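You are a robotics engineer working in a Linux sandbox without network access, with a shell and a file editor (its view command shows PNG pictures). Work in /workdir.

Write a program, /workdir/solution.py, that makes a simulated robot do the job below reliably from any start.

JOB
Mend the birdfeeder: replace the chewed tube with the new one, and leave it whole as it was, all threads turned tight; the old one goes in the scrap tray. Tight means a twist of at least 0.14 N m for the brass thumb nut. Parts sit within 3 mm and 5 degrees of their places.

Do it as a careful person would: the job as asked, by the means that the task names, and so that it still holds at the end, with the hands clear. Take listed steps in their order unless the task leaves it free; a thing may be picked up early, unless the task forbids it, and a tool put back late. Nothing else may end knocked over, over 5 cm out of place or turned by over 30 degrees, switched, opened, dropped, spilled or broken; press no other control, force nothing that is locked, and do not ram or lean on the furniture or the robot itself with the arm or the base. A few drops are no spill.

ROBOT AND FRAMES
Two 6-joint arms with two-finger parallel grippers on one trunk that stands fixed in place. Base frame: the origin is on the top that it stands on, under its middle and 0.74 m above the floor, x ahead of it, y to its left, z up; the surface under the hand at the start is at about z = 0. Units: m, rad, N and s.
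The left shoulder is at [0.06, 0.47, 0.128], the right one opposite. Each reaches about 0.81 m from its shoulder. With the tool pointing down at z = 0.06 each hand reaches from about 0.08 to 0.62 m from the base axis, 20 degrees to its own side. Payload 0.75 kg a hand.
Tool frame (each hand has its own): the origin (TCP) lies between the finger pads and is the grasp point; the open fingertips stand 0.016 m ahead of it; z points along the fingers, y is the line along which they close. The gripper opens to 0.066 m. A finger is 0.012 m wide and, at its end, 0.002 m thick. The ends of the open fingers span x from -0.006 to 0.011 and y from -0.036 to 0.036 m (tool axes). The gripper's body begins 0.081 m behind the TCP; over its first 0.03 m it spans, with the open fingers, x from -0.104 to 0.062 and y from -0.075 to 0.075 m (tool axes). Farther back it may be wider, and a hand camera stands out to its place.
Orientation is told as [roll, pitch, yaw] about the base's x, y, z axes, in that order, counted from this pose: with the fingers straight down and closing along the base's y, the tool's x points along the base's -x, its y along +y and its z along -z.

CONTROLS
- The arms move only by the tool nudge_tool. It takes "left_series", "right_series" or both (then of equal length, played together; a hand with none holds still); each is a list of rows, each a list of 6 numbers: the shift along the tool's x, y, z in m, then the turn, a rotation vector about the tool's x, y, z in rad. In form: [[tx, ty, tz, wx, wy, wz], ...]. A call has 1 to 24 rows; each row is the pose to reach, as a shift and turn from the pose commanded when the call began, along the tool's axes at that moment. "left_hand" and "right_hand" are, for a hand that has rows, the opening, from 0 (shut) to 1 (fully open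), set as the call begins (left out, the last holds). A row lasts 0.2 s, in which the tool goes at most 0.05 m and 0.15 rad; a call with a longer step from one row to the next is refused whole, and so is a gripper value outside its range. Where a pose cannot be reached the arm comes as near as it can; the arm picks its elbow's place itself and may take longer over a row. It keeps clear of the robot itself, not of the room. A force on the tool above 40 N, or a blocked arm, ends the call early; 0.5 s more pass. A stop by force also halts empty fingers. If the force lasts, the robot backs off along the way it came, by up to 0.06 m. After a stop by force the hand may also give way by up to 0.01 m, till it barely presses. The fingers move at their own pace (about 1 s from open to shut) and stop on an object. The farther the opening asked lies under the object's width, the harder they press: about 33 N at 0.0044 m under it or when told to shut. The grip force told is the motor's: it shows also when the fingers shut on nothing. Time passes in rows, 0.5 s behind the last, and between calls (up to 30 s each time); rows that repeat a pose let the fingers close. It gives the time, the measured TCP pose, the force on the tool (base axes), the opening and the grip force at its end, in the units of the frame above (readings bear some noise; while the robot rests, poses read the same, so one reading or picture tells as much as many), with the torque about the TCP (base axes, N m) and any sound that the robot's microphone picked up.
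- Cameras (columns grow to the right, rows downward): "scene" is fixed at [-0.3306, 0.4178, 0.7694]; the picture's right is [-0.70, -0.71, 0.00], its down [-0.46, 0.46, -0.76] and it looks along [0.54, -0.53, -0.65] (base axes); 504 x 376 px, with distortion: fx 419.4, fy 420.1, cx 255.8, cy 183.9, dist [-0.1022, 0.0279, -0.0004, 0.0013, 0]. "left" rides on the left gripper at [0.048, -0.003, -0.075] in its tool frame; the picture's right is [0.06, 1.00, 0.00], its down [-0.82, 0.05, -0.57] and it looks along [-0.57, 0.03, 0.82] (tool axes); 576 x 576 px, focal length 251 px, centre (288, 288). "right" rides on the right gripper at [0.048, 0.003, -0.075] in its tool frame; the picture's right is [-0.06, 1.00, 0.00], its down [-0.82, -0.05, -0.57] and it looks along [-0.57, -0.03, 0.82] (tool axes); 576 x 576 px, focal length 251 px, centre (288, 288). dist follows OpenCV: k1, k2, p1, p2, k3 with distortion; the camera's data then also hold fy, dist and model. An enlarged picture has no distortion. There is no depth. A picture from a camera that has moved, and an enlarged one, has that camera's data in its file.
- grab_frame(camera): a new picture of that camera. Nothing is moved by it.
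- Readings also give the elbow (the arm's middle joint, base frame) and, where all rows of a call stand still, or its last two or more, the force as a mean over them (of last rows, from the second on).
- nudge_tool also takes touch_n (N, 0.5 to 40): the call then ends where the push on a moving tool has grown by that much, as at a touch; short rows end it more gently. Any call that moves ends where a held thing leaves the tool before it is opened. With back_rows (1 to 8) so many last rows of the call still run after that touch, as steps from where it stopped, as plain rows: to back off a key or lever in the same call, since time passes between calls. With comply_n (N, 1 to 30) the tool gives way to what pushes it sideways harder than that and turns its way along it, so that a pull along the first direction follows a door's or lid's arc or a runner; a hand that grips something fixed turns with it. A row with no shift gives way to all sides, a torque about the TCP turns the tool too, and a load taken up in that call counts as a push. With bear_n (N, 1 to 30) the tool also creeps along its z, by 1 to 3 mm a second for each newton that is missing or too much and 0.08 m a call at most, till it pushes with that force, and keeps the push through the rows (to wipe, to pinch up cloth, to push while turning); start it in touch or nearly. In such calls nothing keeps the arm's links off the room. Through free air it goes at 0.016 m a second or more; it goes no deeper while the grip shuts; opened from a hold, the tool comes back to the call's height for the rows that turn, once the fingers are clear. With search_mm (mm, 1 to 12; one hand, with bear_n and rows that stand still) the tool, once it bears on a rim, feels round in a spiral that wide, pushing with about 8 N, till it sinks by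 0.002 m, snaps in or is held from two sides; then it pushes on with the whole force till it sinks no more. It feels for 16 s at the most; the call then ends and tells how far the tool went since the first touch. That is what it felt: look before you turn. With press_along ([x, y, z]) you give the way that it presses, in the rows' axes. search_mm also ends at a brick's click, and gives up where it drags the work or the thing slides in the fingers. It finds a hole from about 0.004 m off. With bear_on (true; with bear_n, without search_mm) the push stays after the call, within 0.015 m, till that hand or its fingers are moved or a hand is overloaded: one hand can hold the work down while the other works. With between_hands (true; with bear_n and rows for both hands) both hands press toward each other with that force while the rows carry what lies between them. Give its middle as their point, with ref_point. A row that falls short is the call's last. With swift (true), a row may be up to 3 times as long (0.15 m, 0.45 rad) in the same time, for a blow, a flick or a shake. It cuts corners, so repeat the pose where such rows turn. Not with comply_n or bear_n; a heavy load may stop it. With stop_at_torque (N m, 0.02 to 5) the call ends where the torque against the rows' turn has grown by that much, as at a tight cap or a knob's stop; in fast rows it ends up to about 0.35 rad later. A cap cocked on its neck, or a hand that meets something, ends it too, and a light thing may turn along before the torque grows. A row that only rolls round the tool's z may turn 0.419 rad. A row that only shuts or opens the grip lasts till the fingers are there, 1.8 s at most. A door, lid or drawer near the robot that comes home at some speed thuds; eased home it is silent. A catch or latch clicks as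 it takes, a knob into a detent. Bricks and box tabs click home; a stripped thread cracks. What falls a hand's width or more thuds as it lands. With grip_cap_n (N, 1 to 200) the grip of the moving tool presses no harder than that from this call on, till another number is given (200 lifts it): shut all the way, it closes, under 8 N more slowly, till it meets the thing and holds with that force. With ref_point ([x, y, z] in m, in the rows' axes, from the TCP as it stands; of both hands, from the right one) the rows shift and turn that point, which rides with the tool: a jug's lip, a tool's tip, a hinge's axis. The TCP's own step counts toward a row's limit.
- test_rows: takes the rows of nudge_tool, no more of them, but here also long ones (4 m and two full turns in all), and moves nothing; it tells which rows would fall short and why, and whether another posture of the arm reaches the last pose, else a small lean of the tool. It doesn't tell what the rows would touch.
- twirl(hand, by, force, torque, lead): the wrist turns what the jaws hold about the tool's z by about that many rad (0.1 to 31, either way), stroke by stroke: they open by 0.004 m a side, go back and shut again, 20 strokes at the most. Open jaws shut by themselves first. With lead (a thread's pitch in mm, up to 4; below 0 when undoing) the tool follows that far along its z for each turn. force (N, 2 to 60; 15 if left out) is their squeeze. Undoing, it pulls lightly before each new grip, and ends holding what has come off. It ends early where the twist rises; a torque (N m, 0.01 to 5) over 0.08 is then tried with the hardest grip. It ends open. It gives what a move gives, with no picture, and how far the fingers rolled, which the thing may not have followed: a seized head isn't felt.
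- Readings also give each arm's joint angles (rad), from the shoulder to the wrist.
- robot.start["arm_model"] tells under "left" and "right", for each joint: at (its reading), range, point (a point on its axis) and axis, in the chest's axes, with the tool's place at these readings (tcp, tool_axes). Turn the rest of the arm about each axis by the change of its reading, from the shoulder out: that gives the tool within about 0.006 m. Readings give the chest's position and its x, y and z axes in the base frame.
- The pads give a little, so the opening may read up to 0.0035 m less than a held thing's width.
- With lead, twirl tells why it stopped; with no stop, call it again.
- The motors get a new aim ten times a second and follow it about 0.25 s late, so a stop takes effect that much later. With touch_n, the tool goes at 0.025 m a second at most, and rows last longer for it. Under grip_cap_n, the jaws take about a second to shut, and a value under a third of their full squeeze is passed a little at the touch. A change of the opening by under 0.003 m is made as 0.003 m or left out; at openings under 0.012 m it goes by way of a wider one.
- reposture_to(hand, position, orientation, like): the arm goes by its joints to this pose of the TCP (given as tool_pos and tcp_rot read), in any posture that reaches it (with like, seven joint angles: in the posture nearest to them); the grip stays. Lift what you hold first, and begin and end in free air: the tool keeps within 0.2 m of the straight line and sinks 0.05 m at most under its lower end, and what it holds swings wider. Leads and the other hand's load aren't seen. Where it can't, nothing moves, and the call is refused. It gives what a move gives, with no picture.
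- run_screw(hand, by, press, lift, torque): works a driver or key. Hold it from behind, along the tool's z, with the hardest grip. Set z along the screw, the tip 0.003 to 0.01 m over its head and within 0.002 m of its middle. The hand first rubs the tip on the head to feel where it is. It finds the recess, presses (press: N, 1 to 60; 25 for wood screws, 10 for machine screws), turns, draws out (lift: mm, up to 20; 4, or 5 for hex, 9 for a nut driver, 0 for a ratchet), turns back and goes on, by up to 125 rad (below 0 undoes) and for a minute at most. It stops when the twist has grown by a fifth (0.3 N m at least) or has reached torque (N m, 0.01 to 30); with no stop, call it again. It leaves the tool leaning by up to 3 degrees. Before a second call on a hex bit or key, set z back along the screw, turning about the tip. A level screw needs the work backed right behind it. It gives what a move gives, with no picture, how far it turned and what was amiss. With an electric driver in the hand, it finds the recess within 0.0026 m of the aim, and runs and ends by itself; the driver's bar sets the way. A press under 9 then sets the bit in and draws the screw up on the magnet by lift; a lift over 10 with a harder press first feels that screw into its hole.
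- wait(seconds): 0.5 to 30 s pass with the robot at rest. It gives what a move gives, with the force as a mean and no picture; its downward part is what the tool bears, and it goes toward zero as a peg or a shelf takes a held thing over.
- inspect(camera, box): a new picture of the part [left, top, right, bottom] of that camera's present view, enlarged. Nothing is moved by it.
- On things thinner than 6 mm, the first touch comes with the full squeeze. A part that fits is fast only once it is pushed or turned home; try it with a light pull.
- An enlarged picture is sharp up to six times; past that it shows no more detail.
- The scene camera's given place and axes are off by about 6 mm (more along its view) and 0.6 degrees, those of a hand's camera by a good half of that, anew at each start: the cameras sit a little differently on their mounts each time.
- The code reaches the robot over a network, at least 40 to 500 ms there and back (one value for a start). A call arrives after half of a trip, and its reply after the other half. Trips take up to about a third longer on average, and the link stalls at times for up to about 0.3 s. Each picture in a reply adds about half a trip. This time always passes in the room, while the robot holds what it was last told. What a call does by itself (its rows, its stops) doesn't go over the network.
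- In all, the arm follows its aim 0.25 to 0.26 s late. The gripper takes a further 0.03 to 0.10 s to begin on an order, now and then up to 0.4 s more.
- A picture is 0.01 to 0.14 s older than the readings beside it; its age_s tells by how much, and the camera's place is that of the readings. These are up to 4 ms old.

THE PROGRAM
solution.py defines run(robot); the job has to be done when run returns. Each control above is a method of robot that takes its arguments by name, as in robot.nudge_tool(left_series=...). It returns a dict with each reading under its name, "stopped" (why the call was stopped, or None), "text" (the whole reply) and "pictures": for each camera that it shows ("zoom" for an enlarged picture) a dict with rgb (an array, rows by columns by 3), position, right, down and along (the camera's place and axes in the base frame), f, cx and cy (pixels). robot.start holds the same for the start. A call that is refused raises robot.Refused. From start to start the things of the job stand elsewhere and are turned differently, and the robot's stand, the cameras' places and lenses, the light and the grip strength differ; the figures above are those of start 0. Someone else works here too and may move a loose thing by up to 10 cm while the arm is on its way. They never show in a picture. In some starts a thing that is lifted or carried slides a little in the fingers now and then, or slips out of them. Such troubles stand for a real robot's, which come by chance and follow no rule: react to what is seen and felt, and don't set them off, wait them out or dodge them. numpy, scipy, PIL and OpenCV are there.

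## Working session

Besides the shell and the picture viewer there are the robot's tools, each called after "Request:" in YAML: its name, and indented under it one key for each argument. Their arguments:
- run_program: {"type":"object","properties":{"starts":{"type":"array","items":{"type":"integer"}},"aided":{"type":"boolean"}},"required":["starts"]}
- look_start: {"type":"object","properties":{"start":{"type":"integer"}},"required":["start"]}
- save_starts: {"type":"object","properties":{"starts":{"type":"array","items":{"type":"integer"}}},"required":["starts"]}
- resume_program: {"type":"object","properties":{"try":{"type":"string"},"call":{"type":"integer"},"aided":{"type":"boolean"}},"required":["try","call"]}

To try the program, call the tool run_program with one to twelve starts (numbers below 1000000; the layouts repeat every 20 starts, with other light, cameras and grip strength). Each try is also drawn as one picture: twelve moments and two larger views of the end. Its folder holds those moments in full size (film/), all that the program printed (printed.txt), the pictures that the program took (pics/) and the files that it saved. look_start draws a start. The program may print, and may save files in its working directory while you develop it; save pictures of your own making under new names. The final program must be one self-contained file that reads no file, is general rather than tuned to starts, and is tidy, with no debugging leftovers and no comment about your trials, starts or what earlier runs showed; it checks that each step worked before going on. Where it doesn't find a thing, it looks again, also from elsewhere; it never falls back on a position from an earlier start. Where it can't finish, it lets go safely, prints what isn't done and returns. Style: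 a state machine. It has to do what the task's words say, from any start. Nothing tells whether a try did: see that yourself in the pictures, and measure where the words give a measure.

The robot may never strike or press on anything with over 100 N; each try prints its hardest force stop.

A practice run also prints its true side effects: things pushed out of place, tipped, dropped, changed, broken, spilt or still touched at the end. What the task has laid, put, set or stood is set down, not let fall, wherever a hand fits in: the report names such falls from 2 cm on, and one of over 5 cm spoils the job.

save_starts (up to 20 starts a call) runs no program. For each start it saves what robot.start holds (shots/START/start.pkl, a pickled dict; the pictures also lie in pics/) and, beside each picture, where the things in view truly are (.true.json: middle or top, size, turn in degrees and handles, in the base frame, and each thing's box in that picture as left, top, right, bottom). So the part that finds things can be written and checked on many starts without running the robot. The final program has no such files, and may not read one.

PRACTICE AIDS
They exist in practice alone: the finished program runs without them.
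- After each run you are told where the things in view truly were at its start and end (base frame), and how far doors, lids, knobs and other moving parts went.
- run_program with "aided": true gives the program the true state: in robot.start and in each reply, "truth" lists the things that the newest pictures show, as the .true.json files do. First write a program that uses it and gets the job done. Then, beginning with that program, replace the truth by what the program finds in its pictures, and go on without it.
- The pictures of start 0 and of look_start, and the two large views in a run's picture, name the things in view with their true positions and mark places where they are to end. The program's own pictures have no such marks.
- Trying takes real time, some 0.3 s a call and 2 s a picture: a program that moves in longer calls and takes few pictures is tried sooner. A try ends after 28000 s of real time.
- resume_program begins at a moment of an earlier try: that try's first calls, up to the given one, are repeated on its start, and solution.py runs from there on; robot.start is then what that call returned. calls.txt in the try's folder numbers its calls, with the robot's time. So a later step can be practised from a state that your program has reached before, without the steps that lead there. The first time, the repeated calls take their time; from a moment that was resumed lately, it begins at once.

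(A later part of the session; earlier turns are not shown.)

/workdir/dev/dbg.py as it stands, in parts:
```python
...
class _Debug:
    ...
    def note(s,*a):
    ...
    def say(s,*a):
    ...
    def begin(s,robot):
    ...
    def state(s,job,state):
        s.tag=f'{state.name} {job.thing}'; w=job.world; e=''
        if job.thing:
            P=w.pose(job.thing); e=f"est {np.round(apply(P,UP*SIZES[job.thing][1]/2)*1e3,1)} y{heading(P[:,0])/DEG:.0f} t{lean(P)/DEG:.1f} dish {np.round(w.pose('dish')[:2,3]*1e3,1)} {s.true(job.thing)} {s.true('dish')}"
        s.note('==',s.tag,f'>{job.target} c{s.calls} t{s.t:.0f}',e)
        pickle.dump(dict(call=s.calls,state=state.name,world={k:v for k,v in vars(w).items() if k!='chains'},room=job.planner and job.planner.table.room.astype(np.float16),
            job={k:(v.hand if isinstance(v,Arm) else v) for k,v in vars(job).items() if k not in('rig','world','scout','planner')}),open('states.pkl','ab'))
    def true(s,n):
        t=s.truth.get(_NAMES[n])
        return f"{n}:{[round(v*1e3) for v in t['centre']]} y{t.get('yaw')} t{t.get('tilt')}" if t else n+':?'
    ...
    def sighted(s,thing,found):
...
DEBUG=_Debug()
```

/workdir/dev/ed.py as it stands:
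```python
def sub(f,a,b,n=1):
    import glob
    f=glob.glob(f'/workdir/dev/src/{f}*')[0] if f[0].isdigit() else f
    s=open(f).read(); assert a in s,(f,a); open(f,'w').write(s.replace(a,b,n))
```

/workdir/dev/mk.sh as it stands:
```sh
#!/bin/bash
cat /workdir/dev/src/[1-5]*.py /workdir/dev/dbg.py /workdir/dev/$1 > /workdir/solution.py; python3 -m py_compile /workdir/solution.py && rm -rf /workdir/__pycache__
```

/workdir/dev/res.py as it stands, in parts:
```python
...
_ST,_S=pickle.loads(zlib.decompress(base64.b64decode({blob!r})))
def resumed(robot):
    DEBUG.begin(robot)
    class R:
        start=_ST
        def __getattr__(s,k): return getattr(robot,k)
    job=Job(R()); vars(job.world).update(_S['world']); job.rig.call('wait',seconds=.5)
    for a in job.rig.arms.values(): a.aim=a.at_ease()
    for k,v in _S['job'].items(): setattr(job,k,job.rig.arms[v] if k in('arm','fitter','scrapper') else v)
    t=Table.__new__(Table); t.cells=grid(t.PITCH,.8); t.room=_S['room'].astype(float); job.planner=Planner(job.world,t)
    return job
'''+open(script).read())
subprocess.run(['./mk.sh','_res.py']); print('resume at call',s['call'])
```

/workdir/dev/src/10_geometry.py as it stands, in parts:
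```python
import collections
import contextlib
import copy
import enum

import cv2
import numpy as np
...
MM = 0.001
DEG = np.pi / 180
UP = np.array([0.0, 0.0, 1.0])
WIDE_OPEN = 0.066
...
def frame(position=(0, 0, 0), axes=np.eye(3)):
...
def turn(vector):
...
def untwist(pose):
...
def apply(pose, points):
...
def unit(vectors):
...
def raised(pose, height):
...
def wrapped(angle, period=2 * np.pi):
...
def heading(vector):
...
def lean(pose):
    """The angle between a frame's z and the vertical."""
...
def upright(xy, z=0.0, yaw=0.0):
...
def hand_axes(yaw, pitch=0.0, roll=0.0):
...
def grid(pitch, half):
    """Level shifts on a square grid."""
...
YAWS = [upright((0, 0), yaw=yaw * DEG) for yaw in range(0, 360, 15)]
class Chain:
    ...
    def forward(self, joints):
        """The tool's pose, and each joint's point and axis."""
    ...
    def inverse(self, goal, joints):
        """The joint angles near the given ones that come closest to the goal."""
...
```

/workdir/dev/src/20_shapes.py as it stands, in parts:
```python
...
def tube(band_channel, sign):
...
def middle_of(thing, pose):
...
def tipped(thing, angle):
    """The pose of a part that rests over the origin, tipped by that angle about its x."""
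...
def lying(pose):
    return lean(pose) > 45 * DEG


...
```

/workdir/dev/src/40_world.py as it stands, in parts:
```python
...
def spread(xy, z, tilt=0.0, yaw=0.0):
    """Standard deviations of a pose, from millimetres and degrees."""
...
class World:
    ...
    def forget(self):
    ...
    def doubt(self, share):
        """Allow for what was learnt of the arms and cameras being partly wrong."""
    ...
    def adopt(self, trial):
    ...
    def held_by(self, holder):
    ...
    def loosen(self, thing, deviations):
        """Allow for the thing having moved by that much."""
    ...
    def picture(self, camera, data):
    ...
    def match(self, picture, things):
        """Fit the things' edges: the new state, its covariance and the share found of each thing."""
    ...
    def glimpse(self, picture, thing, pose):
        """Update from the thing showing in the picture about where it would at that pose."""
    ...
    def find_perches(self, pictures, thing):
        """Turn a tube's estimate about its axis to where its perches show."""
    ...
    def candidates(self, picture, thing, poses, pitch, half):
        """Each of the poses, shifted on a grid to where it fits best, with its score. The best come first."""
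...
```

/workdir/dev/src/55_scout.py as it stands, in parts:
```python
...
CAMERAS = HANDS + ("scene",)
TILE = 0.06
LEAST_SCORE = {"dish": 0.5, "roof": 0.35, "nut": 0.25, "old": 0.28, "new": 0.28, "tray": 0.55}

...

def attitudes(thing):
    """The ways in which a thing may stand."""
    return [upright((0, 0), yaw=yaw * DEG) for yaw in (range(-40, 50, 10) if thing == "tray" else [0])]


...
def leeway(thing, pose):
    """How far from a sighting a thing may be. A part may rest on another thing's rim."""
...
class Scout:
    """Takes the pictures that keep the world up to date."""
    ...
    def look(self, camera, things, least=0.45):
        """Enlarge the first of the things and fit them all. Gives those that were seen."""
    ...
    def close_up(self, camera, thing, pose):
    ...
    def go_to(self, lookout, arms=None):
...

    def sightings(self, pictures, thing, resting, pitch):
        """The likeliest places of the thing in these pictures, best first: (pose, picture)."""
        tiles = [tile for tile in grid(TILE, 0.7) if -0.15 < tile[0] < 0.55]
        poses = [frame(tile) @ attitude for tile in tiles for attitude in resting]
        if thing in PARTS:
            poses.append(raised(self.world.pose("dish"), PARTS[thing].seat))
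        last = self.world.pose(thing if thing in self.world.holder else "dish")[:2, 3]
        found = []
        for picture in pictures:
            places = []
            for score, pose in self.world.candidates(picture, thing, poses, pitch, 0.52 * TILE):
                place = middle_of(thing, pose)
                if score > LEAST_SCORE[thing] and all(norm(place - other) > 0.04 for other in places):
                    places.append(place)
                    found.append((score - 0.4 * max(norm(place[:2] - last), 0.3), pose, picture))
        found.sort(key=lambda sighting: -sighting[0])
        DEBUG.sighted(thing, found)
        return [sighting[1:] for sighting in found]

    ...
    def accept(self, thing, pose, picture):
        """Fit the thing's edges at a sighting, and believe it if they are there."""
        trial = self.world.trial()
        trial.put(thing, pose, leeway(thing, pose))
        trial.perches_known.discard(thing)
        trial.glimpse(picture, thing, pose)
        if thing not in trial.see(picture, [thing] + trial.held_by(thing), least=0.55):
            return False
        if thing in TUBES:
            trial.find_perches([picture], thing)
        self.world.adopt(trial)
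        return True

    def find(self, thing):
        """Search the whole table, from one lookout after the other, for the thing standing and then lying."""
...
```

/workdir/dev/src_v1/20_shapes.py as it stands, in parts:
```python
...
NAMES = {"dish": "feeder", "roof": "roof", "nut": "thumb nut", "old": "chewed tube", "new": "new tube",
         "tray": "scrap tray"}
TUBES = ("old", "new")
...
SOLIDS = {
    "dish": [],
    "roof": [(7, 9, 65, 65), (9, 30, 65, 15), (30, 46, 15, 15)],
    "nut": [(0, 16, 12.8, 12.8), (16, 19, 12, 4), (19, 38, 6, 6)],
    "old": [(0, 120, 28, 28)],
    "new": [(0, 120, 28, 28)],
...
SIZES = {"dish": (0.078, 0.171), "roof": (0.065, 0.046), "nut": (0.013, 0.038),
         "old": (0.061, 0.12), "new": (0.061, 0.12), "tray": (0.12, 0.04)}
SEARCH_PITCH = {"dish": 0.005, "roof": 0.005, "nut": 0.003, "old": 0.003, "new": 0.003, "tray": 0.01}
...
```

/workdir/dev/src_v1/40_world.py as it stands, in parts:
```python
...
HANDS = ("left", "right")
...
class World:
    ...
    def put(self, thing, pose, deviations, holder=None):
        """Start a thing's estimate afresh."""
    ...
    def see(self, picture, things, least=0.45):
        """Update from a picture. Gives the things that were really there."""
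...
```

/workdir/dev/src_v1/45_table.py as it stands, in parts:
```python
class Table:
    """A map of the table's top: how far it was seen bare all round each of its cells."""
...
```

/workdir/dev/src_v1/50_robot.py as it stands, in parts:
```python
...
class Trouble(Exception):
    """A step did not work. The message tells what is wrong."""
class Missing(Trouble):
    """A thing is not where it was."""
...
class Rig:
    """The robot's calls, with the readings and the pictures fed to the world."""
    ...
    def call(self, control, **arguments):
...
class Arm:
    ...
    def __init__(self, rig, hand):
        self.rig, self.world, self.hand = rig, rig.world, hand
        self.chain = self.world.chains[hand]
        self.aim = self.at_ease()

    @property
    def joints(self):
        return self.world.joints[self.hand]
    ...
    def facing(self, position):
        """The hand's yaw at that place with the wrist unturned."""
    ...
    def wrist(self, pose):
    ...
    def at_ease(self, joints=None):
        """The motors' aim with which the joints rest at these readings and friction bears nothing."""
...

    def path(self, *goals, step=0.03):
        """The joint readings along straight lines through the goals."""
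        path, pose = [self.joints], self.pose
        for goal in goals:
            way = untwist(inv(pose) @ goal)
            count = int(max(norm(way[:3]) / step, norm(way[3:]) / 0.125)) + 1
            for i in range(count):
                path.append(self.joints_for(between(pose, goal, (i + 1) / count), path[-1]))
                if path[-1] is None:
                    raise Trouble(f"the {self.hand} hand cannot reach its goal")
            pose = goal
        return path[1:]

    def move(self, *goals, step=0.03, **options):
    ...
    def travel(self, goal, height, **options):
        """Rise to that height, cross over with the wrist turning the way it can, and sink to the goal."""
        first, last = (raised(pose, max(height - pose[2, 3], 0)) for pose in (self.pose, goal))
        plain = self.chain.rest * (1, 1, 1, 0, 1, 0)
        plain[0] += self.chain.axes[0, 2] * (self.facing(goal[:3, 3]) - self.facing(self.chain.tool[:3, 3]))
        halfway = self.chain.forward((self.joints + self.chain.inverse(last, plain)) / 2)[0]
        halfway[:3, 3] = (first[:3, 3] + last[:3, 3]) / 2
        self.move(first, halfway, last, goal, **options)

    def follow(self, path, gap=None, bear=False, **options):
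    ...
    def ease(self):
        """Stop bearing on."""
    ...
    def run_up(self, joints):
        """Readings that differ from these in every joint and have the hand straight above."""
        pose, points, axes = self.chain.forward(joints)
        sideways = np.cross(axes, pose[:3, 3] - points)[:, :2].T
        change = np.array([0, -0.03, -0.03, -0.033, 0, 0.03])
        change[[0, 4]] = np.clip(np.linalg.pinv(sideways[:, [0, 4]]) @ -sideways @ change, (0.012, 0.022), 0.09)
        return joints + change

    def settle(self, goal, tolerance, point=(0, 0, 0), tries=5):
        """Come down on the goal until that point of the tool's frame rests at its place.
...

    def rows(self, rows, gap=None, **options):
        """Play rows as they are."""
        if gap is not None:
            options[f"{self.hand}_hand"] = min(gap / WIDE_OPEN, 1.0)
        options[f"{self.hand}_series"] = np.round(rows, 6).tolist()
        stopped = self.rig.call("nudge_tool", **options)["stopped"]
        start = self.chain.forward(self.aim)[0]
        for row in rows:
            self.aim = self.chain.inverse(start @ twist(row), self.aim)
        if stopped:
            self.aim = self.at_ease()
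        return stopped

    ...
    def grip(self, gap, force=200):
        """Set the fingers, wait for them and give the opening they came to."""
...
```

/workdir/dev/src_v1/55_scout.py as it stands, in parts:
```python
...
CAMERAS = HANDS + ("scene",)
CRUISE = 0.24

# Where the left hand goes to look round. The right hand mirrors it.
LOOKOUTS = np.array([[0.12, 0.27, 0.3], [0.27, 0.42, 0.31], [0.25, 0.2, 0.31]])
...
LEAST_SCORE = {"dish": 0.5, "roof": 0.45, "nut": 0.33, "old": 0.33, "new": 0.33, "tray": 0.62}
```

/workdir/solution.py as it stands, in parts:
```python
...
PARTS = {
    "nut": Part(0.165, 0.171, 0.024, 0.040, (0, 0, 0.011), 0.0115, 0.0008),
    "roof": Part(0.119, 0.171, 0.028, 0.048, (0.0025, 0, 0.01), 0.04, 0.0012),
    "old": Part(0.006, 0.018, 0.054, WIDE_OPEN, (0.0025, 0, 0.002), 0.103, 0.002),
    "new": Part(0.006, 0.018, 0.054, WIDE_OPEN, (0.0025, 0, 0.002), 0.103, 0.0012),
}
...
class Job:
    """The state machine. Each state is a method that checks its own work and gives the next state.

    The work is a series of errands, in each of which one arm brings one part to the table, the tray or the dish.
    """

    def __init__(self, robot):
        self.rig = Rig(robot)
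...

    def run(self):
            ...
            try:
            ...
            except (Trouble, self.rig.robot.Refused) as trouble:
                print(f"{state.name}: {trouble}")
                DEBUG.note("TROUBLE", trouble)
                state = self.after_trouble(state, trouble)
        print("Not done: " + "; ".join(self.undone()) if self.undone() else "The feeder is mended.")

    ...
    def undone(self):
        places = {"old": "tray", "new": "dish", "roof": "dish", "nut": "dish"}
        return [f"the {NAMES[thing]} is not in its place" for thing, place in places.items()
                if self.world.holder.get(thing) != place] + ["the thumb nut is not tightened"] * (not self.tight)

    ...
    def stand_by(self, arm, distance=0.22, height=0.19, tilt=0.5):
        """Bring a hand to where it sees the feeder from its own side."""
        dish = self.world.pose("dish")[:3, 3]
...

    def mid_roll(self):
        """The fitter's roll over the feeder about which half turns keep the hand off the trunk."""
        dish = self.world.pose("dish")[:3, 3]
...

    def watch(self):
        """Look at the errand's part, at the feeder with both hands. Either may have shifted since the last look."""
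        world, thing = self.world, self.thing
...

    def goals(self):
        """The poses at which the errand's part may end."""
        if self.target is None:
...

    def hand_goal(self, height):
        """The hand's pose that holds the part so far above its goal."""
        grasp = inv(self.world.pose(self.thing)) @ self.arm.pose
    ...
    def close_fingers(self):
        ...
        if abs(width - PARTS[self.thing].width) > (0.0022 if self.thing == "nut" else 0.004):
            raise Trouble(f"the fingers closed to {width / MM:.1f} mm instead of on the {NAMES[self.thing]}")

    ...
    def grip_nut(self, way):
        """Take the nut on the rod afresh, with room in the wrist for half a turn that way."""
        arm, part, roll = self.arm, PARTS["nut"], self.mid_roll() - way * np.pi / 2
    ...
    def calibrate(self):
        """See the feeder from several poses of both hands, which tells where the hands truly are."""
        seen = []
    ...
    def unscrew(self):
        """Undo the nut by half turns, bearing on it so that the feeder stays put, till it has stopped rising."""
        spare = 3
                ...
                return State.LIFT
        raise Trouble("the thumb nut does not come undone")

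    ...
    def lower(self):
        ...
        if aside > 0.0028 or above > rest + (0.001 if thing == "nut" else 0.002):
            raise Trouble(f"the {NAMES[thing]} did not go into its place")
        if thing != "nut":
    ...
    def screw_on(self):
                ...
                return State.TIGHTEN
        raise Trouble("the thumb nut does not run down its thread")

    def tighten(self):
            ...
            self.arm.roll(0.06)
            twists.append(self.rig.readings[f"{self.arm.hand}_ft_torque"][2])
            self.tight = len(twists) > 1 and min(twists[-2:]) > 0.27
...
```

```bash
cd /workdir/dev; cat > p3.py <<'EOF'
from ed import sub
# ---- arm
sub('50','''        self.aim = self.at_ease()

    @property
    def joints''','''        self.side = np.sign(self.chain.shoulder[1])
        self.aim = self.at_ease()

    @property
    def joints''')
sub('50','''    def path(self, *goals''','''    def posture(self, pose):
        """The joint angles, with the forearm untwisted, that come closest to the pose."""
        plain = self.chain.rest * (1, 1, 1, 0, 1, 0)
        plain[0] += self.chain.axes[0, 2] * (self.facing(pose[:3, 3]) - self.facing(self.chain.tool[:3, 3]))
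        return self.chain.inverse(pose, plain)

    def reaches(self, pose):
        """Whether the hand can take the pose with some travel to spare in every joint."""
        joints = self.posture(pose)
        return (norm(untwist(inv(pose) @ self.chain.forward(joints)[0])) < 1e-3
                and abs(self.chain.limits - joints[:, None]).min() > 0.08)

    def path(self, *goals''')
sub('50','''        plain = self.chain.rest * (1, 1, 1, 0, 1, 0)
        plain[0] += self.chain.axes[0, 2] * (self.facing(goal[:3, 3]) - self.facing(self.chain.tool[:3, 3]))
        halfway = self.chain.forward((self.joints + self.chain.inverse(last, plain)) / 2)[0]
        halfway[:3, 3] = (first[:3, 3] + last[:3, 3]) / 2
        self.move(first, halfway, last, goal, **options)
''','''        postures = np.linspace(self.chain.inverse(first, self.joints), self.posture(last), 5)
        crossing = [frame(position, self.chain.forward(joints)[0][:3, :3])
                    for position, joints in zip(np.linspace(first[:3, 3], last[:3, 3], 5), postures)]
        self.move(first, *crossing[1:-1], last, goal, **options)

    def visit(self, goal, height):
        """Travel to the goal with open fingers, unless the hand is about there."""
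        way = untwist(inv(self.pose) @ goal)
        if norm(way[:3]) > 0.015 or norm(way[3:]) > 0.04:
            self.travel(goal, height, gap=WIDE_OPEN)
''')
sub('50','''        return joints + change
''','''        if norm(sideways @ change) > 0.005:
            return self.chain.inverse(raised(pose, 0.02), joints)
        return joints + change
''')
sub('50','''        """Readings that differ from these in every joint and have the hand straight above."""''','''        """Readings that have the hand straight above and, if possible, differ from these in every joint."""''')
sub('50','''    def rows(self, rows''','''    def feel_down(self):
        """Sink in small steps till something bears the hand."""
        while self.pose[2, 3] > 0.025:
            height = self.pose[2, 3]
            self.move(raised(self.pose, -0.008), step=0.004, bear=True)
            if height - self.pose[2, 3] < 0.003:
                break
        self.ease()

    def rows(self, rows''')
sub('50','''        stopped = self.rig.call("nudge_tool", **options)["stopped"]
''','''        reply = self.rig.call("nudge_tool", **options)
        stopped = "out of reach" if "out of reach" in reply["text"] else reply["stopped"]
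''')
# ---- scout
sub('55','''TILE = 0.06
''','''CRUISE = 0.24
TILE = 0.06
''')
sub('55','''    def sightings(self''','''    def align(self, picture, thing):
        """Correct a camera that may be far off, by a thing whose place is about known."""
        poses = [frame(tile) @ self.world.pose(thing) for tile in grid(TILE, 0.13)]
        score, pose = self.world.candidates(picture, thing, poses, SEARCH_PITCH[thing], 0.52 * TILE)[0]
        DEBUG.sighted(thing, [(score, pose, picture)])
        if score > LEAST_SCORE[thing]:
            self.world.glimpse(picture, thing, pose)
            self.look(picture.camera, [thing] + self.world.held_by(thing))

    def sightings(self''')
sub('55','''        trial = self.world.trial()
        trial.put(thing, pose, leeway(thing, pose))
        trial.perches_known.discard(thing)
        trial.glimpse(picture, thing, pose)
        if thing not in trial.see(picture, [thing] + trial.held_by(thing), least=0.55):
            return False
        if thing in TUBES:
            trial.find_perches([picture], thing)
        self.world.adopt(trial)
        return True
''','''        fits = {}
        for guess in [pose] + [pose @ END_FOR_END] * (thing in TUBES and lying(pose)):
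            trial = self.world.trial()
            trial.put(thing, guess, leeway(thing, guess))
            trial.perches_known.discard(thing)
            trial.glimpse(picture, thing, guess)
            trial.x, trial.cov, shares = trial.match(picture, [thing] + trial.held_by(thing))
            fits[shares[thing]] = trial
        if max(fits) < 0.55:
            return False
        self.world.adopt(fits[max(fits)])
        if thing in TUBES:
            self.world.find_perches([picture], thing)
        return True
''')
sub('55','''

def attitudes(thing):''','''
# The turn that swaps a tube's two bands, after which it looks almost the same.
END_FOR_END = frame(UP * 0.134, turn((np.pi, 0, 0)))


def attitudes(thing):''')
sub('20','''    return lean(pose) > 45 * DEG
''','''    return bool(lean(pose) > 45 * DEG)
''')
EOF
python3 p3.py
cat > src/57_plan.py <<'EOF'


# ---------------------------------------------------------------- choosing grasps and places

OVER_THE_ROD = 0.187
WRIST_REACH = 0.582
HAND_BODY = np.array([[-0.11, -0.075, -0.2], [0.065, 0.075, -0.072]])
FINGER_FACES = np.array([[0, 0, 1], [0, 0, -1], [1, 0, 0.2], [-1, 0, 0.37], [0, 1, 0.42], [0, -1, 0.42]])


def rings(radius, heights):
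    """Points on a cylinder."""
    angles, heights = np.meshgrid(np.arange(0, 360, 7.5) * DEG, heights)
    return np.dstack([radius * np.cos(angles), radius * np.sin(angles), heights]).reshape(-1, 3)


def aloft(thing, hand):
    """The hand's pose straight above, with the part high enough to pass over the rod."""
    part = PARTS[thing]
    return raised(hand, max(OVER_THE_ROD + part.height - apply(hand, part.pinch)[2], 0))


def rolled_by(pose):
    """How far a lying part's x has rolled out of the level."""
    return np.arctan2(pose[2, 0], pose[2, 1])


def grasps_of(thing, pose):
    """The poses, in a part's frame, in which a hand may hold it. The fingers close level."""
    part, spins, tilts = PARTS[thing], YAWS, range(0, 30 if thing == "nut" else 50, 10)
    if lying(pose):
        spins = [upright((0, 0), yaw=side * np.pi / 2 - rolled_by(pose)) for side in (1, -1)]
        tilts = range(-130, 135, 5)
    return [frame(UP * part.height) @ spin @ frame(axes=hand_axes(0, -tilt * DEG)) @ inv(frame(part.pinch))
            for tilt in tilts for spin in spins]


class Planner:
    """Chooses grasps and parking places that leave the hand room."""

    def __init__(self, world, table):
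        self.world, self.table = world, table
        self.clutter = table.cells[(table.room == 0) & (self.clearance(table.cells) > 0)]
        self.mishaps = []

    def clearance(self, cells, carried=None):
        """How far each cell is from the things that stand on the table."""
        return np.min([norm((cells - middle_of(thing, self.world.pose(thing)))[:, :2], axis=1) - SIZES[thing][0]
                       for thing in self.world.held_by(None) if thing != carried], 0)

    def obstacles(self, carried):
        """Points of the robot's trunk and shoulders, the dish and its rod, the tray and the other parts."""
        world, corner = self.world, np.array([0.09, 0.085, 0.04])
        points = [rings(0.04, np.arange(0, 0.5, 0.03)),
                  apply(world.pose("dish"), np.r_[rings(0.077, [0.022]), np.outer(np.arange(0.02, 0.18, 0.01), UP)]),
                  apply(world.pose("tray"), np.clip(rings(0.125, [0.04]), -corner, corner))]
        points += [rings(0.095, (-0.1, -0.03, 0.04)) + chain.shoulder for chain in world.chains.values()]
        points += [apply(world.pose(thing), rings(radius, np.linspace(low, high, 5)) * MM)
                   for thing in world.holder if thing != carried for low, high, _, radius in SOLIDS[thing]]
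        return np.concatenate(points)

    def ranked(self, arm, thing, poses, roll=0.0):
        """The poses that the hand can take and rise from, the least awkward first: (effort, index)."""
        obstacles, efforts = self.obstacles(thing), {}
        clutter = self.clutter[norm(self.clutter[:, :2] - poses[0][:2, 3], axis=1) < 0.2] + UP * 0.14
        corners = np.stack(np.meshgrid(*HAND_BODY.T), -1).reshape(-1, 3)
        fingers = np.r_[0.016, 0.072, 0.012, 0.009, [PARTS[thing].opening / 2 + 0.009] * 2]
        for i, pose in enumerate(poses):
            if max(norm(arm.wrist(pose)), norm(arm.wrist(aloft(thing, pose)))) > WRIST_REACH:
                continue
            local = apply(inv(pose), np.r_[obstacles, clutter])
            apart = np.maximum(HAND_BODY[0] - local, local - HAND_BODY[1]).max(1)
            room = min(apart[:len(obstacles)].min(), apply(pose, corners)[:, 2].min())
            if room > 0:
                finger_room = (local[:len(obstacles)] @ FINGER_FACES.T - fingers).max(1).min()
                efforts[i] = (norm(untwist(inv(arm.over(pose[:3, 3], roll)) @ pose)[3:]) + 4 * (np.pi - lean(pose))
                              + 200 * max(0.025 - room, 0) + 400 * max(0.004 - finger_room, 0)
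                              + 0.02 * (apart[len(obstacles):] < 0).sum()
                              + 1.5 * sum(norm((pose - mishap) * (1, 1, 1, 15)) < 0.8 for mishap in self.mishaps))
        for i in sorted(efforts, key=efforts.get):
            if arm.reaches(poses[i]) and arm.reaches(aloft(thing, poses[i])):
                yield efforts[i], i

    def grasp(self, arm, thing, goals):
        """The easiest grasp of the part with which it can also be brought to one of the goals, or None."""
        pose = self.world.pose(thing)
        grasps, least, choice = grasps_of(thing, pose), np.inf, None
        for taking, i in self.ranked(arm, thing, [pose @ grasp for grasp in grasps]):
            if taking >= least:
                break
            effort = taking + self.placing(arm, thing, grasps[i], goals)[0]
            if effort < least:
                least, choice = effort, grasps[i]
        DEBUG.note("   grasp", arm.hand, float(least), choice is not None and untwist(pose @ choice @ inv(arm.over(pose[:3, 3])))[3:] / DEG)
        return choice

    def placing(self, arm, thing, grasp, goals, roll=0.0):
        """The effort for the easiest of the goals for a part held so, and that goal or None."""
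        for effort, i in self.ranked(arm, thing, [goal @ grasp for goal in goals], roll):
            return effort, goals[i]
        return np.inf, None

    def parking(self, arm, thing):
        """A bare place within the arm's easy reach. The nut leaves one for the roof."""
        cells = self.table.cells
        margin = np.min([self.table.room - 0.07, self.clearance(cells, thing) - 0.08]
                        + [norm(cells[:, :2] - mishap[:2, 3], axis=1) - 0.05 for mishap in self.mishaps], 0)
        stretch = norm(cells[:, :2] - arm.chain.shoulder[:2], axis=1)
        usable = (abs(stretch - 0.31) < 0.11) & (cells[:, 0] > 0.12) & (abs(cells[:, 1]) < 0.57) & (margin > -0.03)
        if not usable.any():
            raise Trouble(f"there is no room for the {NAMES[thing]}")
        merit = np.minimum(margin, 0.05) - 0.01 * abs(cells[:, 1]) - 0.3 * np.maximum(0.27 - stretch, 0)
        cells, merit = cells[usable], merit[usable]
        if thing == "nut" and self.world.holder["old"] == "dish":
            merit = np.minimum(merit, np.minimum(merit, norm(cells[:, None] - cells, axis=2) - 0.1).max(1))
        return cells[merit.argmax()]
EOF
cat > src/59_job.py <<'EOF'


# ---------------------------------------------------------------- the job

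State = enum.Enum("State", "SURVEY CALIBRATE CHOOSE REACH GRASP UNSCREW LIFT CARRY LOWER SEAT RELEASE SCREW_ON "
                           "TIGHTEN INSPECT RECOVER SEARCH GIVE_UP WITHDRAW END")

THREAD_LENGTH = 0.004
MOST_TROUBLES = 14
MOST_ERRANDS = 30


class Job:
    """The state machine. Each state is a method that checks its own work and gives the next state.

    The work is a series of errands, in each of which one arm brings one part to the table, the tray or the dish.
    The arm on the tray's side, the scrapper, takes the chewed tube. The other one, the fitter, does the rest.
    """

    def __init__(self, robot):
        self.rig = Rig(robot)
        self.world, self.scout = self.rig.world, Scout(self.rig)
        self.overviews, self.planner, self.fitter, self.scrapper = [], None, None, None
        self.arm = self.thing = self.target = self.attitude = self.hold = self.goal = None
        self.placed, self.skipped, self.tight, self.perch_yaw = set(), set(), False, 0.0
        self.lost, self.troubles, self.errands = None, 0, 0

    def run(self, state=State.SURVEY):
        while state is not State.END:
            DEBUG.state(self, state)
            try:
                state = getattr(self, state.name.lower())()
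            except Exception as trouble:
                print(f"{state.name}: {trouble}")
                DEBUG.trouble(trouble)
                state = self.after_trouble(state, trouble)
        undone = [f"the {NAMES[thing]} is not in its place" for thing in PLACES if thing not in self.placed]
        undone += ["the thumb nut is not tight"] * (not self.tight)
        print("Not done: " + "; ".join(undone) if undone else "The feeder is mended.")

    def after_trouble(self, state, trouble):
        self.troubles += 1
        if isinstance(trouble, Missing):
            self.lost = trouble.thing
        elif state in (State.REACH, State.GRASP, State.LOWER):
            self.planner.mishaps.append(self.arm.pose)
        if state in (State.GIVE_UP, State.WITHDRAW):
            return State(state.value + 1)
        if state is State.SEARCH or self.troubles > MOST_TROUBLES:
            return State.GIVE_UP
        return State.SURVEY if state in (State.SURVEY, State.CALIBRATE) else State.RECOVER

    # -- where things are

    def feeder(self):
        return ["dish"] + self.world.held_by("dish")

    def seat_error(self, thing):
        """How far a part is off the rod's axis, and how far above its seat."""
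        place = (inv(self.world.pose("dish")) @ self.world.pose(thing))[:3, 3]
        return norm(place[:2]), place[2] - PARTS[thing].seat

    def scrapped(self):
        """Whether both ends of the chewed tube are within the tray's walls."""
        ends = apply(inv(self.world.pose("tray")) @ self.world.pose("old"), np.outer((0, SIZES["old"][1]), UP))
        return abs(ends[:, :2]).max() < 0.085

    def astray(self, thing):
        """Whether a part has fallen over, or has come so near the feeder that the work would shut it in."""
        return self.world.holder[thing] is None and (lying(self.world.pose(thing)) or self.seat_error(thing)[0] < 0.14)

    def watch(self):
        """Look at the errand's part, at the feeder with both hands. Either may have shifted since the last look."""
        world, thing = self.world, self.thing
        at_feeder = self.seat_error(thing)[0] < 0.03
        others = [other for other in self.feeder() if other != thing and at_feeder]
        hands = [self.arm.hand, self.idle.hand][:1 + at_feeder]
        if world.holder[thing] in HANDS or lean(world.pose(thing)) > 4 * DEG:
            shift = spread(1, 1, 1.5, thing in TUBES)
        else:
            shift = spread(0.2, 0.4, 0.2) if world.holder[thing] == "dish" else spread(2, 0)
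        for slack in (1, 4):
            world.loosen("dish", spread(2 * at_feeder, 0))
            world.loosen(thing, slack * shift)
            seen = {name for hand in hands for name in self.scout.look(hand, [thing] + others)}
            if thing in seen and (len(seen) > 1 or not at_feeder):
                return
            world.doubt(0.1)
        raise Missing("dish" if thing in seen or (at_feeder and not seen) else thing)

    # -- what to do next

    def open_errands(self):
        """What may be done next, the most pressing first: (part, where to)."""
        world, order = self.world, list(PLACES)
        due = next((thing for thing in order if thing not in self.placed | self.skipped), None)
        if due is None:
            return [("nut", "dish")] * (not self.tight)
        later = order[order.index(due) + 1:]
        above = [thing for thing in later if world.holder[thing] == "dish"]
        if above and "dish" in (world.holder[due], PLACES[due]):
            return [(above[-1], None)]
        if due == "old":
            return [("old", "tray")]
        rescues = [(thing, None) for thing in later if self.astray(thing)]
        return rescues + [(due, None if lying(world.pose(due)) else "dish")]

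    def end_attitudes(self):
        """The ways to put the errand's part down, the best first.

        The nut rights itself from a small lean. What cannot be stood up is laid down in a better place.
        """
        thing, pose = self.thing, self.world.pose(self.thing)
        if not lying(pose):
            return [np.eye(4)]
        laid = tipped(thing, 90 * DEG) @ upright((0, 0), yaw=rolled_by(pose))
        return {"old": [], "new": [np.eye(4)], "nut": [np.eye(4), tipped(thing, 15 * DEG)]}[thing] + [laid]

    def goals(self):
        """The poses at which the errand's part may end."""
        yaws = np.arange(0, 360, 15) * DEG
        if self.target is None:
            place = self.planner.parking(self.arm, self.thing)
            if lying(self.attitude):
                yaws = [self.arm.facing(place) - np.pi / 2]
        else:
            height = PARTS[self.thing].seat if self.target == "dish" else 0.004
            place = apply(self.world.pose(self.target), UP * height)
            if self.thing == "new":
                yaws = [self.perch_yaw, self.perch_yaw + np.pi]
        return [upright(place, place[2], yaw) @ self.attitude for yaw in yaws]

    def hand_goal(self, height):
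        """The hand's pose that holds the part so far above its goal."""
        grasp = inv(self.world.pose(self.thing)) @ self.arm.pose
        return raised(self.world.pose(self.target) @ self.goal @ grasp, height)

    # -- moves that the states share

    @property
    def idle(self):
        return self.fitter if self.arm is self.scrapper else self.scrapper

    def stand_by(self, arm, distance=0.22, height=0.19, tilt=0.5):
        """Bring a hand to where it sees the feeder from its own side."""
        dish = self.world.pose("dish")[:3, 3]
        place = dish + distance * unit((arm.chain.shoulder - dish) * (1, 1, 0)) + UP * height
        arm.visit(arm.over(place, tilt=tilt), CRUISE)

    def mid_roll(self):
        """The fitter's roll over the feeder about which half turns keep the hand off the trunk."""
        dish = self.world.pose("dish")[:3, 3]
        return np.clip(wrapped(self.fitter.facing(dish) - heading(dish)), -1.1, 1.1)

    def close_fingers(self):
        width = self.arm.grip(0)
        if abs(width - PARTS[self.thing].width) > (0.0022 if self.thing == "nut" else 0.004):
            raise Trouble(f"the fingers closed to {width / MM:.1f} mm instead of on the {NAMES[self.thing]}")

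    def holding(self):
        """Whether the errand's part was picked up and is still between the fingers."""
        return self.world.holder.get(self.thing) in HANDS and self.arm.grip(0) > 0.002

    def press(self, depth):
        self.arm.move(raised(self.arm.pose, -depth), step=0.004, bear=True)

    def grip_nut(self, way):
        """Take the nut on the rod afresh, with room in the wrist for half a turn that way."""
        arm, part, roll = self.arm, PARTS["nut"], self.mid_roll() - way * np.pi / 2
        arm.grip(part.opening)
        arm.roll(roll - arm.rolled)
        self.watch()
        arm.settle(arm.over(apply(self.world.pose("nut"), UP * (part.height + part.pinch[2])), roll), 0.0013)
        self.close_fingers()

    def let_go(self, holder):
        """Open the fingers and rise. The part counts as resting on that holder from now on."""
        self.arm.ease()
        self.arm.grip(PARTS[self.thing].opening)
        pose = self.world.pose(self.thing)
        if not lying(pose):
            pose = upright(pose[:2, 3], pose[2, 3] if holder else 0, heading(pose[:, 0]))
        self.world.put(self.thing, pose, spread(1.5, 1, holder == "dish", 3 * (self.thing in TUBES)), holder)
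        self.arm.move(raised(self.arm.pose, 0.05), step=0.012)

    def put_aside(self):
        """Set the held part down on the bare table by feel, however it hangs in the fingers."""
        arm, here = self.arm, self.arm.pose[:3, 3]
        place = self.planner.parking(arm, self.thing) + UP * (SIZES[self.thing][1] + 0.025)
        arm.travel(frame(place, turn(UP * (arm.facing(place) - arm.facing(here))) @ arm.pose[:3, :3]),
                   aloft(self.thing, arm.pose)[2, 3])
        arm.feel_down()
        self.let_go(None)

    # -- the states

    def survey(self):
        """Find the feeder and the tray, and take the pictures from which the table is mapped."""
        world, scout = self.world, self.scout
        world.forget()
        world.put("dish", np.eye(4), spread(0, 0))
        for thing, deviations in (("old", spread(1, 0.2)), ("roof", spread(0.5, 0.3, 0.1)),
                                  ("nut", spread(0.3, 0.3, 0.1))):
            world.put(thing, frame(UP * PARTS[thing].seat), deviations, "dish")
        scout.go_to(LOOKOUTS[1])
        for hand, arm in self.rig.arms.items():
            world.see(self.rig.picture(hand, arm.pose[:3, 3], 0.05), [hand])
        self.overviews = [self.rig.picture(camera) for camera in CAMERAS]
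        scout.find("dish")
        for camera in CAMERAS:
            self.overviews.append(self.rig.picture(camera))
            scout.align(self.overviews[-1], "dish")
        scout.find("tray")
        self.scrapper, self.fitter = sorted(
            self.rig.arms.values(), key=lambda arm: norm(arm.chain.shoulder - world.pose("tray")[:3, 3]))
        world.doubt(0.25)
        return State.CALIBRATE

    def calibrate(self):
        """See the feeder from several poses of both hands, which tells where the hands truly are."""
        world, scout, seen = self.world, self.scout, []
        for arm in (self.scrapper, self.fitter):
            for view in ((0.12, 0.25, 0.0), (0.22, 0.19, 0.5)):
                self.stand_by(arm, *view)
                seen += scout.look(arm.hand, self.feeder())
        world.find_perches([scout.close_up(hand, "old", world.pose("old")) for hand in HANDS], "old")
        self.perch_yaw = heading(world.pose("old")[:, 0])
        for swing in (1.4, 0, -1.4):
            goal = self.fitter.over(apply(world.pose("dish"), UP * CRUISE), self.mid_roll() - swing)
            self.fitter.travel(goal, CRUISE)
            seen += scout.look(self.fitter.hand, ["roof", "nut", "dish"])
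        if seen.count("nut") < 5:
            raise Trouble("the feeder does not show where it should")
        scout.find("new")
        self.planner = Planner(world, Table(world, self.overviews))
        return State.CHOOSE

    def choose(self):
        """Choose the next errand, and the arm and the grasp for it."""
        errands = self.open_errands()
        self.errands += 1
        if not errands:
            return State.INSPECT
        if self.errands > MOST_ERRANDS:
            return State.GIVE_UP
        for errand in errands:
            self.thing, self.target = errand
            if self.thing == "nut" and self.world.holder["nut"] == "dish":
                self.arm = self.fitter
                return State.REACH
            arms = (self.scrapper, self.fitter) if self.thing == "old" else (self.fitter, self.scrapper)
            for way in itertools.product(arms, self.end_attitudes()):
                self.arm, self.attitude = way
                self.hold = self.planner.grasp(self.arm, self.thing, self.goals())
                if self.hold is not None:
                    return State.REACH
        print(f"There is no way to carry the {NAMES[self.thing]}.")
        return State.GIVE_UP

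    def reach(self):
        """Bring the open hand over the part and see that it is still there. The idle hand watches or makes room."""
        world, arm, thing = self.world, self.arm, self.thing
        if world.holder[thing] == "dish":
            self.stand_by(self.idle)
        elif norm((self.idle.pose - world.pose(thing))[:2, 3]) < 0.35:
            self.scout.go_to(LOOKOUTS[1], [self.idle])
        if thing == "nut" and world.holder["nut"] == "dish":
            way = 1 if self.target == "dish" and "nut" in self.placed else -1
            arm.travel(arm.over(apply(world.pose("nut"), UP * 0.06), self.mid_roll() - way * np.pi / 2), CRUISE)
            return State.SCREW_ON if way > 0 else State.UNSCREW
        arm.travel(raised(world.pose(thing) @ self.hold, 0.09), CRUISE, gap=WIDE_OPEN)
        self.watch()
        arm.move(raised(world.pose(thing) @ self.hold, 0.04), gap=PARTS[thing].opening)
        self.watch()
        return State.GRASP

    def grasp(self):
        """Bring the fingers round the part and see that they close to its width."""
        world, arm, thing = self.world, self.arm, self.thing
        arm.settle(raised(world.pose(thing) @ self.hold, 0.036), 0.002)
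        arm.move(world.pose(thing) @ self.hold, step=0.006)
        self.watch()
        arm.settle(world.pose(thing) @ self.hold, 0.0025 if thing in TUBES else 0.0012)
        self.close_fingers()
        return State.LIFT

    def unscrew(self):
        """Undo the nut by half turns, bearing on it so that the feeder stays put, till it has stopped rising."""
        self.tight, spare = False, 3
        for _ in range(24):
            self.grip_nut(-1)
            risen = self.seat_error("nut")[1]
            DEBUG.note("   risen", risen * 1e3, DEBUG.true("nut"), DEBUG.true("dish"))
            slow = 0.5 * (risen < 0.0007)
            self.press(0.009 if slow else 0.003)
            if slow:
                self.arm.roll(-slow, 0.1)
            self.arm.roll(slow - np.pi)
            self.arm.ease()
            spare -= risen > THREAD_LENGTH - 0.0008
            if not spare:
                return State.LIFT
        raise Trouble("the thumb nut does not come undone")

    def lift(self):
        """Draw the part straight up and see that it came, and that the rest of the feeder did not."""
        world, arm, thing, start = self.world, self.arm, self.thing, self.arm.pose
        self.placed.discard(thing)
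        world.put(thing, world.pose(thing), spread(1.5, 1, 2, 2 * (thing in TUBES)), arm.hand)
        arm.move(aloft(thing, start), step=0.012)
        try:
            self.watch()
        except Missing as missing:
            if missing.thing == "dish":
                arm.move(start, step=0.006)
                self.let_go("dish")
            raise
        return State.CARRY

    def carry(self):
        """Bring the part over its goal, and see that both are as they should be."""
        world, arm, thing = self.world, self.arm, self.thing
        roll = self.mid_roll() - np.pi / 2 if (thing, self.target) == ("nut", "dish") else 0
        goal = self.planner.placing(arm, thing, inv(world.pose(thing)) @ arm.pose, self.goals(), roll)[1]
        if goal is None:
            self.lost = thing
            raise Trouble(f"the {NAMES[thing]} has slid too far in the fingers")
        self.goal = inv(world.pose(self.target)) @ goal
        if self.target == "dish":
            self.stand_by(self.idle)
        over = aloft(thing, self.hand_goal(0))
        arm.travel(over, over[2, 3])
        self.watch()
        if self.target == "tray":
            world.loosen("tray", spread(3, 0, 0, 2))
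            if not any(self.scout.look(camera, ["tray"], least=0.35) for camera in (arm.hand, "scene")):
                raise Missing("tray")
        return State.SEAT if self.target == "dish" else State.LOWER

    def lower(self):
        """Set the part on the table or into the tray, and feel that it got there."""
        self.arm.move(self.hand_goal(0.02))
        self.watch()
        self.arm.move(self.hand_goal(-0.004), step=0.004, bear=True)
        short = (self.arm.pose - self.hand_goal(0))[2, 3]
        DEBUG.note("   short", short * 1e3)
        if short > 0.008:
            raise Trouble(f"something is in the way of the {NAMES[self.thing]}")
        return State.RELEASE

    def seat(self):
        """Line the part up with the rod, slide it down and see that it went all the way."""
        world, arm, thing, part = self.world, self.arm, self.thing, PARTS[self.thing]
        hover = part.entry - part.seat + 0.004
        if thing == "new":
            arm.move(self.hand_goal(hover + 0.015), step=0.02)
            self.watch()
        for _ in range(3):
            if not arm.settle(self.hand_goal(hover), part.tolerance, (inv(arm.pose) @ world.pose(thing))[:3, 3]):
                break
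            self.watch()
        rest = THREAD_LENGTH * (thing == "nut")
        arm.move(self.hand_goal(rest - 0.003), step=0.002 if thing == "nut" else 0.004, bear=True)
        self.watch()
        aside, above = self.seat_error(thing)
        DEBUG.note("   seat", aside * 1e3, above * 1e3, lean(world.pose(thing)) / DEG, DEBUG.true(thing))
        if aside > 0.0028 or above > rest + (0.001 if thing == "nut" else 0.002):
            raise Trouble(f"the {NAMES[thing]} did not go into its place")
        if thing == "nut":
            # A third of a turn, where the wrist allows it, starts the nut on its thread before it is let go.
            nut, grasp = raised(world.pose("nut"), -0.003), inv(world.pose("nut")) @ arm.pose
            sweep = [nut @ inv(spin) @ grasp for spin in YAWS[:9]]
            arm.move(*itertools.takewhile(arm.reaches, sweep), bear=True)
        return State.RELEASE

    def release(self):
        """Let go, rise and see that the part stays."""
        self.let_go(self.target)
        self.watch()
        if self.target:
            self.placed.add(self.thing)
        return State.CHOOSE

    def screw_on(self):
        """Run the nut down by half turns till it meets the roof. If it will not, it has to be set on anew."""
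        for stroke in range(16):
            self.grip_nut(1)
            above = self.seat_error("nut")[1]
            DEBUG.note("   above", above * 1e3, DEBUG.true("nut"), DEBUG.true("dish"))
            if stroke > 4 and above > THREAD_LENGTH - 0.001:
                break
            near = above < 0.0012
            self.press(0.007 if near else 0.003)
            met = self.arm.roll(np.pi, 0.135 if near else 0.3, stop_at_torque=0.08)
            self.arm.ease()
            if met and near:
                return State.TIGHTEN
        self.placed.discard("nut")
        raise Trouble("the thumb nut does not run down its thread")

    def tighten(self):
        """Turn the nut on in small steps till two readings in a row are well above the 0.14 N m asked for.

        The feeder may turn along before the first mark is reached, so each new grip asks for a little less.
        """
        for enough in np.linspace(0.25, 0.19, 5):
            self.grip_nut(1)
            self.press(0.0055)
            twists = [0.0]
            while len(twists) <= 6 and not self.tight:
                self.arm.roll(0.06)
                twists.append(self.rig.readings[f"{self.arm.hand}_ft_torque"][2])
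                self.tight = min(twists[-2:]) > enough
            DEBUG.say("   twists", twists[1:], self.rig.readings[f"{self.arm.hand}_force"][2], DEBUG.true("dish"))
            self.arm.ease()
            if self.tight:
                self.let_go("dish")
                return State.INSPECT
        raise Trouble("the thumb nut does not get tight")

    def inspect(self):
        """See that the chewed tube is in the tray and, from both sides, that the feeder is whole."""
        world, scout = self.world, self.scout
        for arm in self.rig.arms.values():
            self.stand_by(arm)
        world.loosen("dish", spread(2, 0))
        for thing in world.held_by("dish"):
            world.loosen(thing, spread(0.5, 0.5, 0.5))
        seen = {thing for hand in HANDS for thing in scout.look(hand, self.feeder(), least=0.35)}
        DEBUG.note("   final", seen, *(np.array(self.seat_error(t)) * 1e3 for t in ("new", "roof", "nut")))
        for thing in ("new", "roof", "nut"):
            aside, above = self.seat_error(thing)
            if thing not in seen:
                raise Missing(thing if seen else "dish")
            if aside > 0.004 or above > 0.003:
                self.placed.discard(thing)
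                raise Trouble(f"the {NAMES[thing]} does not sit right")
        if "old" in self.placed:
            scout.go_to(LOOKOUTS[0], [self.scrapper])
            world.loosen("old", spread(3, 0))
            if not (any(scout.look(camera, ["old"], least=0.35) for camera in (self.scrapper.hand, "scene"))
                    and self.scrapped()):
                raise Missing("old")
        return State.WITHDRAW

    def recover(self):
        """Back off from a step that went wrong. A search needs empty hands."""
        arm = self.arm
        if self.holding():
            arm.move(aloft(self.thing, arm.pose), step=0.012)
            if not self.lost:
                return State.CARRY
            self.put_aside()
        elif self.world.holder[self.thing] in HANDS:
            self.lost = self.thing
            self.world.put(self.thing, upright(arm.pose[:2, 3]), spread(0, 0))
        arm.grip(max(arm.gap + 0.01, PARTS[self.thing].opening))
        arm.move(raised(arm.pose, max(CRUISE - arm.pose[2, 3], 0)), step=0.015)
        return State.SEARCH if self.lost else State.CHOOSE

    def search(self):
        """Find what was lost. The rest of the job can go on without a chewed tube that is off the feeder."""
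        world, thing, self.lost = self.world, self.lost, None
        self.placed.discard(thing)
        try:
            self.scout.find(thing)
        except Trouble:
            if thing != "old" or world.holder["old"] == "dish":
                raise
            self.skipped.add("old")
            return State.CHOOSE
        if thing in PARTS and self.seat_error(thing)[0] < 0.026 and not lying(world.pose(thing)):
            world.put(thing, world.pose(thing), spread(2, 2, 2, 5 * (thing in TUBES)), "dish")
        elif thing == "old" and self.scrapped():
            self.placed.add("old")
        return State.CHOOSE

    def give_up(self):
        """Leave nothing in the hands."""
        if self.holding():
            self.put_aside()
        for arm in self.rig.arms.values():
            arm.grip(WIDE_OPEN)
        return State.WITHDRAW

    def withdraw(self):
        self.scout.go_to(LOOKOUTS[1], [arm for arm in self.rig.arms.values() if not self.world.held_by(arm.hand)])
        return State.END


def run(robot):
    DEBUG.begin(robot)
    Job(robot).run()
EOF
python3 - <<'EOF'
from ed import sub
sub('10','import contextlib\n','')
sub('10','import enum\n','import enum\nimport itertools\n')
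s=open('dbg.py').read()
s=s.replace('''    def true(s,n):''','''    def trouble(s,e):
        import traceback
        s.note('TROUBLE',e)
        if not isinstance(e,Trouble): print(traceback.format_exc()[-900:])
    def true(s,n):''')
s=s.replace("if k not in('rig','world','scout','planner')","if k not in('rig','world','scout','planner','overviews')")
s=s.replace("        if job.thing:\n","        if job.thing in w.holder:\n")
s=s.replace("room=job.planner and job.planner.table.room.astype(np.float16),","room=job.planner and job.planner.table.room.astype(np.float16),clutter=job.planner and job.planner.clutter.astype(np.float16),")
open('dbg.py','w').write(s)
s=open('res.py').read()
s=s.replace("job.planner=Planner(job.world,t)\n","job.planner=Planner(job.world,t)\n    if 'clutter' in _S: job.planner.clutter=_S['clutter'].astype(float)\n")
s=s.replace("job.rig.arms[v] if k in('arm','fitter','scrapper') else v","job.rig.arms.get(v) if k in('arm','fitter','scrapper') else v")
open('res.py','w').write(s)
EOF
./mk.sh e0.py; python3 smoke.py; cat n.sh; cat smoke.py
```

```text
ok up to nudge_tool
#!/bin/bash
# n.sh run from to [width]
sed "s/nudge_tool //; s/'left_series'/n/; s/'right_series'/n/; s/'grip_cap_n': 200, //; s/'\(left\|right\)_hand'/g/; s/, /,/g; s/  */ /g; s/'//g" /workdir/runs/${1/_/_start}/notes.txt | awk -v a=$2 -v b=$3 '/^#[0-9]/{n=substr($1,2)+0} n>=a&&n<=b' | cut -c1-${4:-140}
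# runs solution.py against a dummy robot up to its first call
import runpy,pickle,os,tempfile
os.chdir(tempfile.mkdtemp())
class Stop(BaseException): pass
class R:
    start=pickle.load(open('/workdir/shots/0/start.pkl','rb'))
    class Refused(Exception): pass
    def __getattr__(s,k): raise Stop(k)
try: runpy.run_path('/workdir/solution.py')['run'](R())
except Stop as e: print('ok up to',e)
```

```bash
cd /workdir/dev; python3 - <<'EOF'
from ed import sub
sub('59','set(), set(), False, 0.0','set(), set(), False, None')
sub('59','''        self.perch_yaw = heading(world.pose("old")[:, 0])
''','')
sub('59','''        self.close_fingers()
        return State.LIFT
''','''        if thing == "old" and self.perch_yaw is None:
            self.perch_yaw = heading(world.pose("old")[:, 0])
        self.close_fingers()
        return State.LIFT
''')
EOF
./mk.sh e0.py; python3 smoke.py
```

```text
ok up to nudge_tool
```

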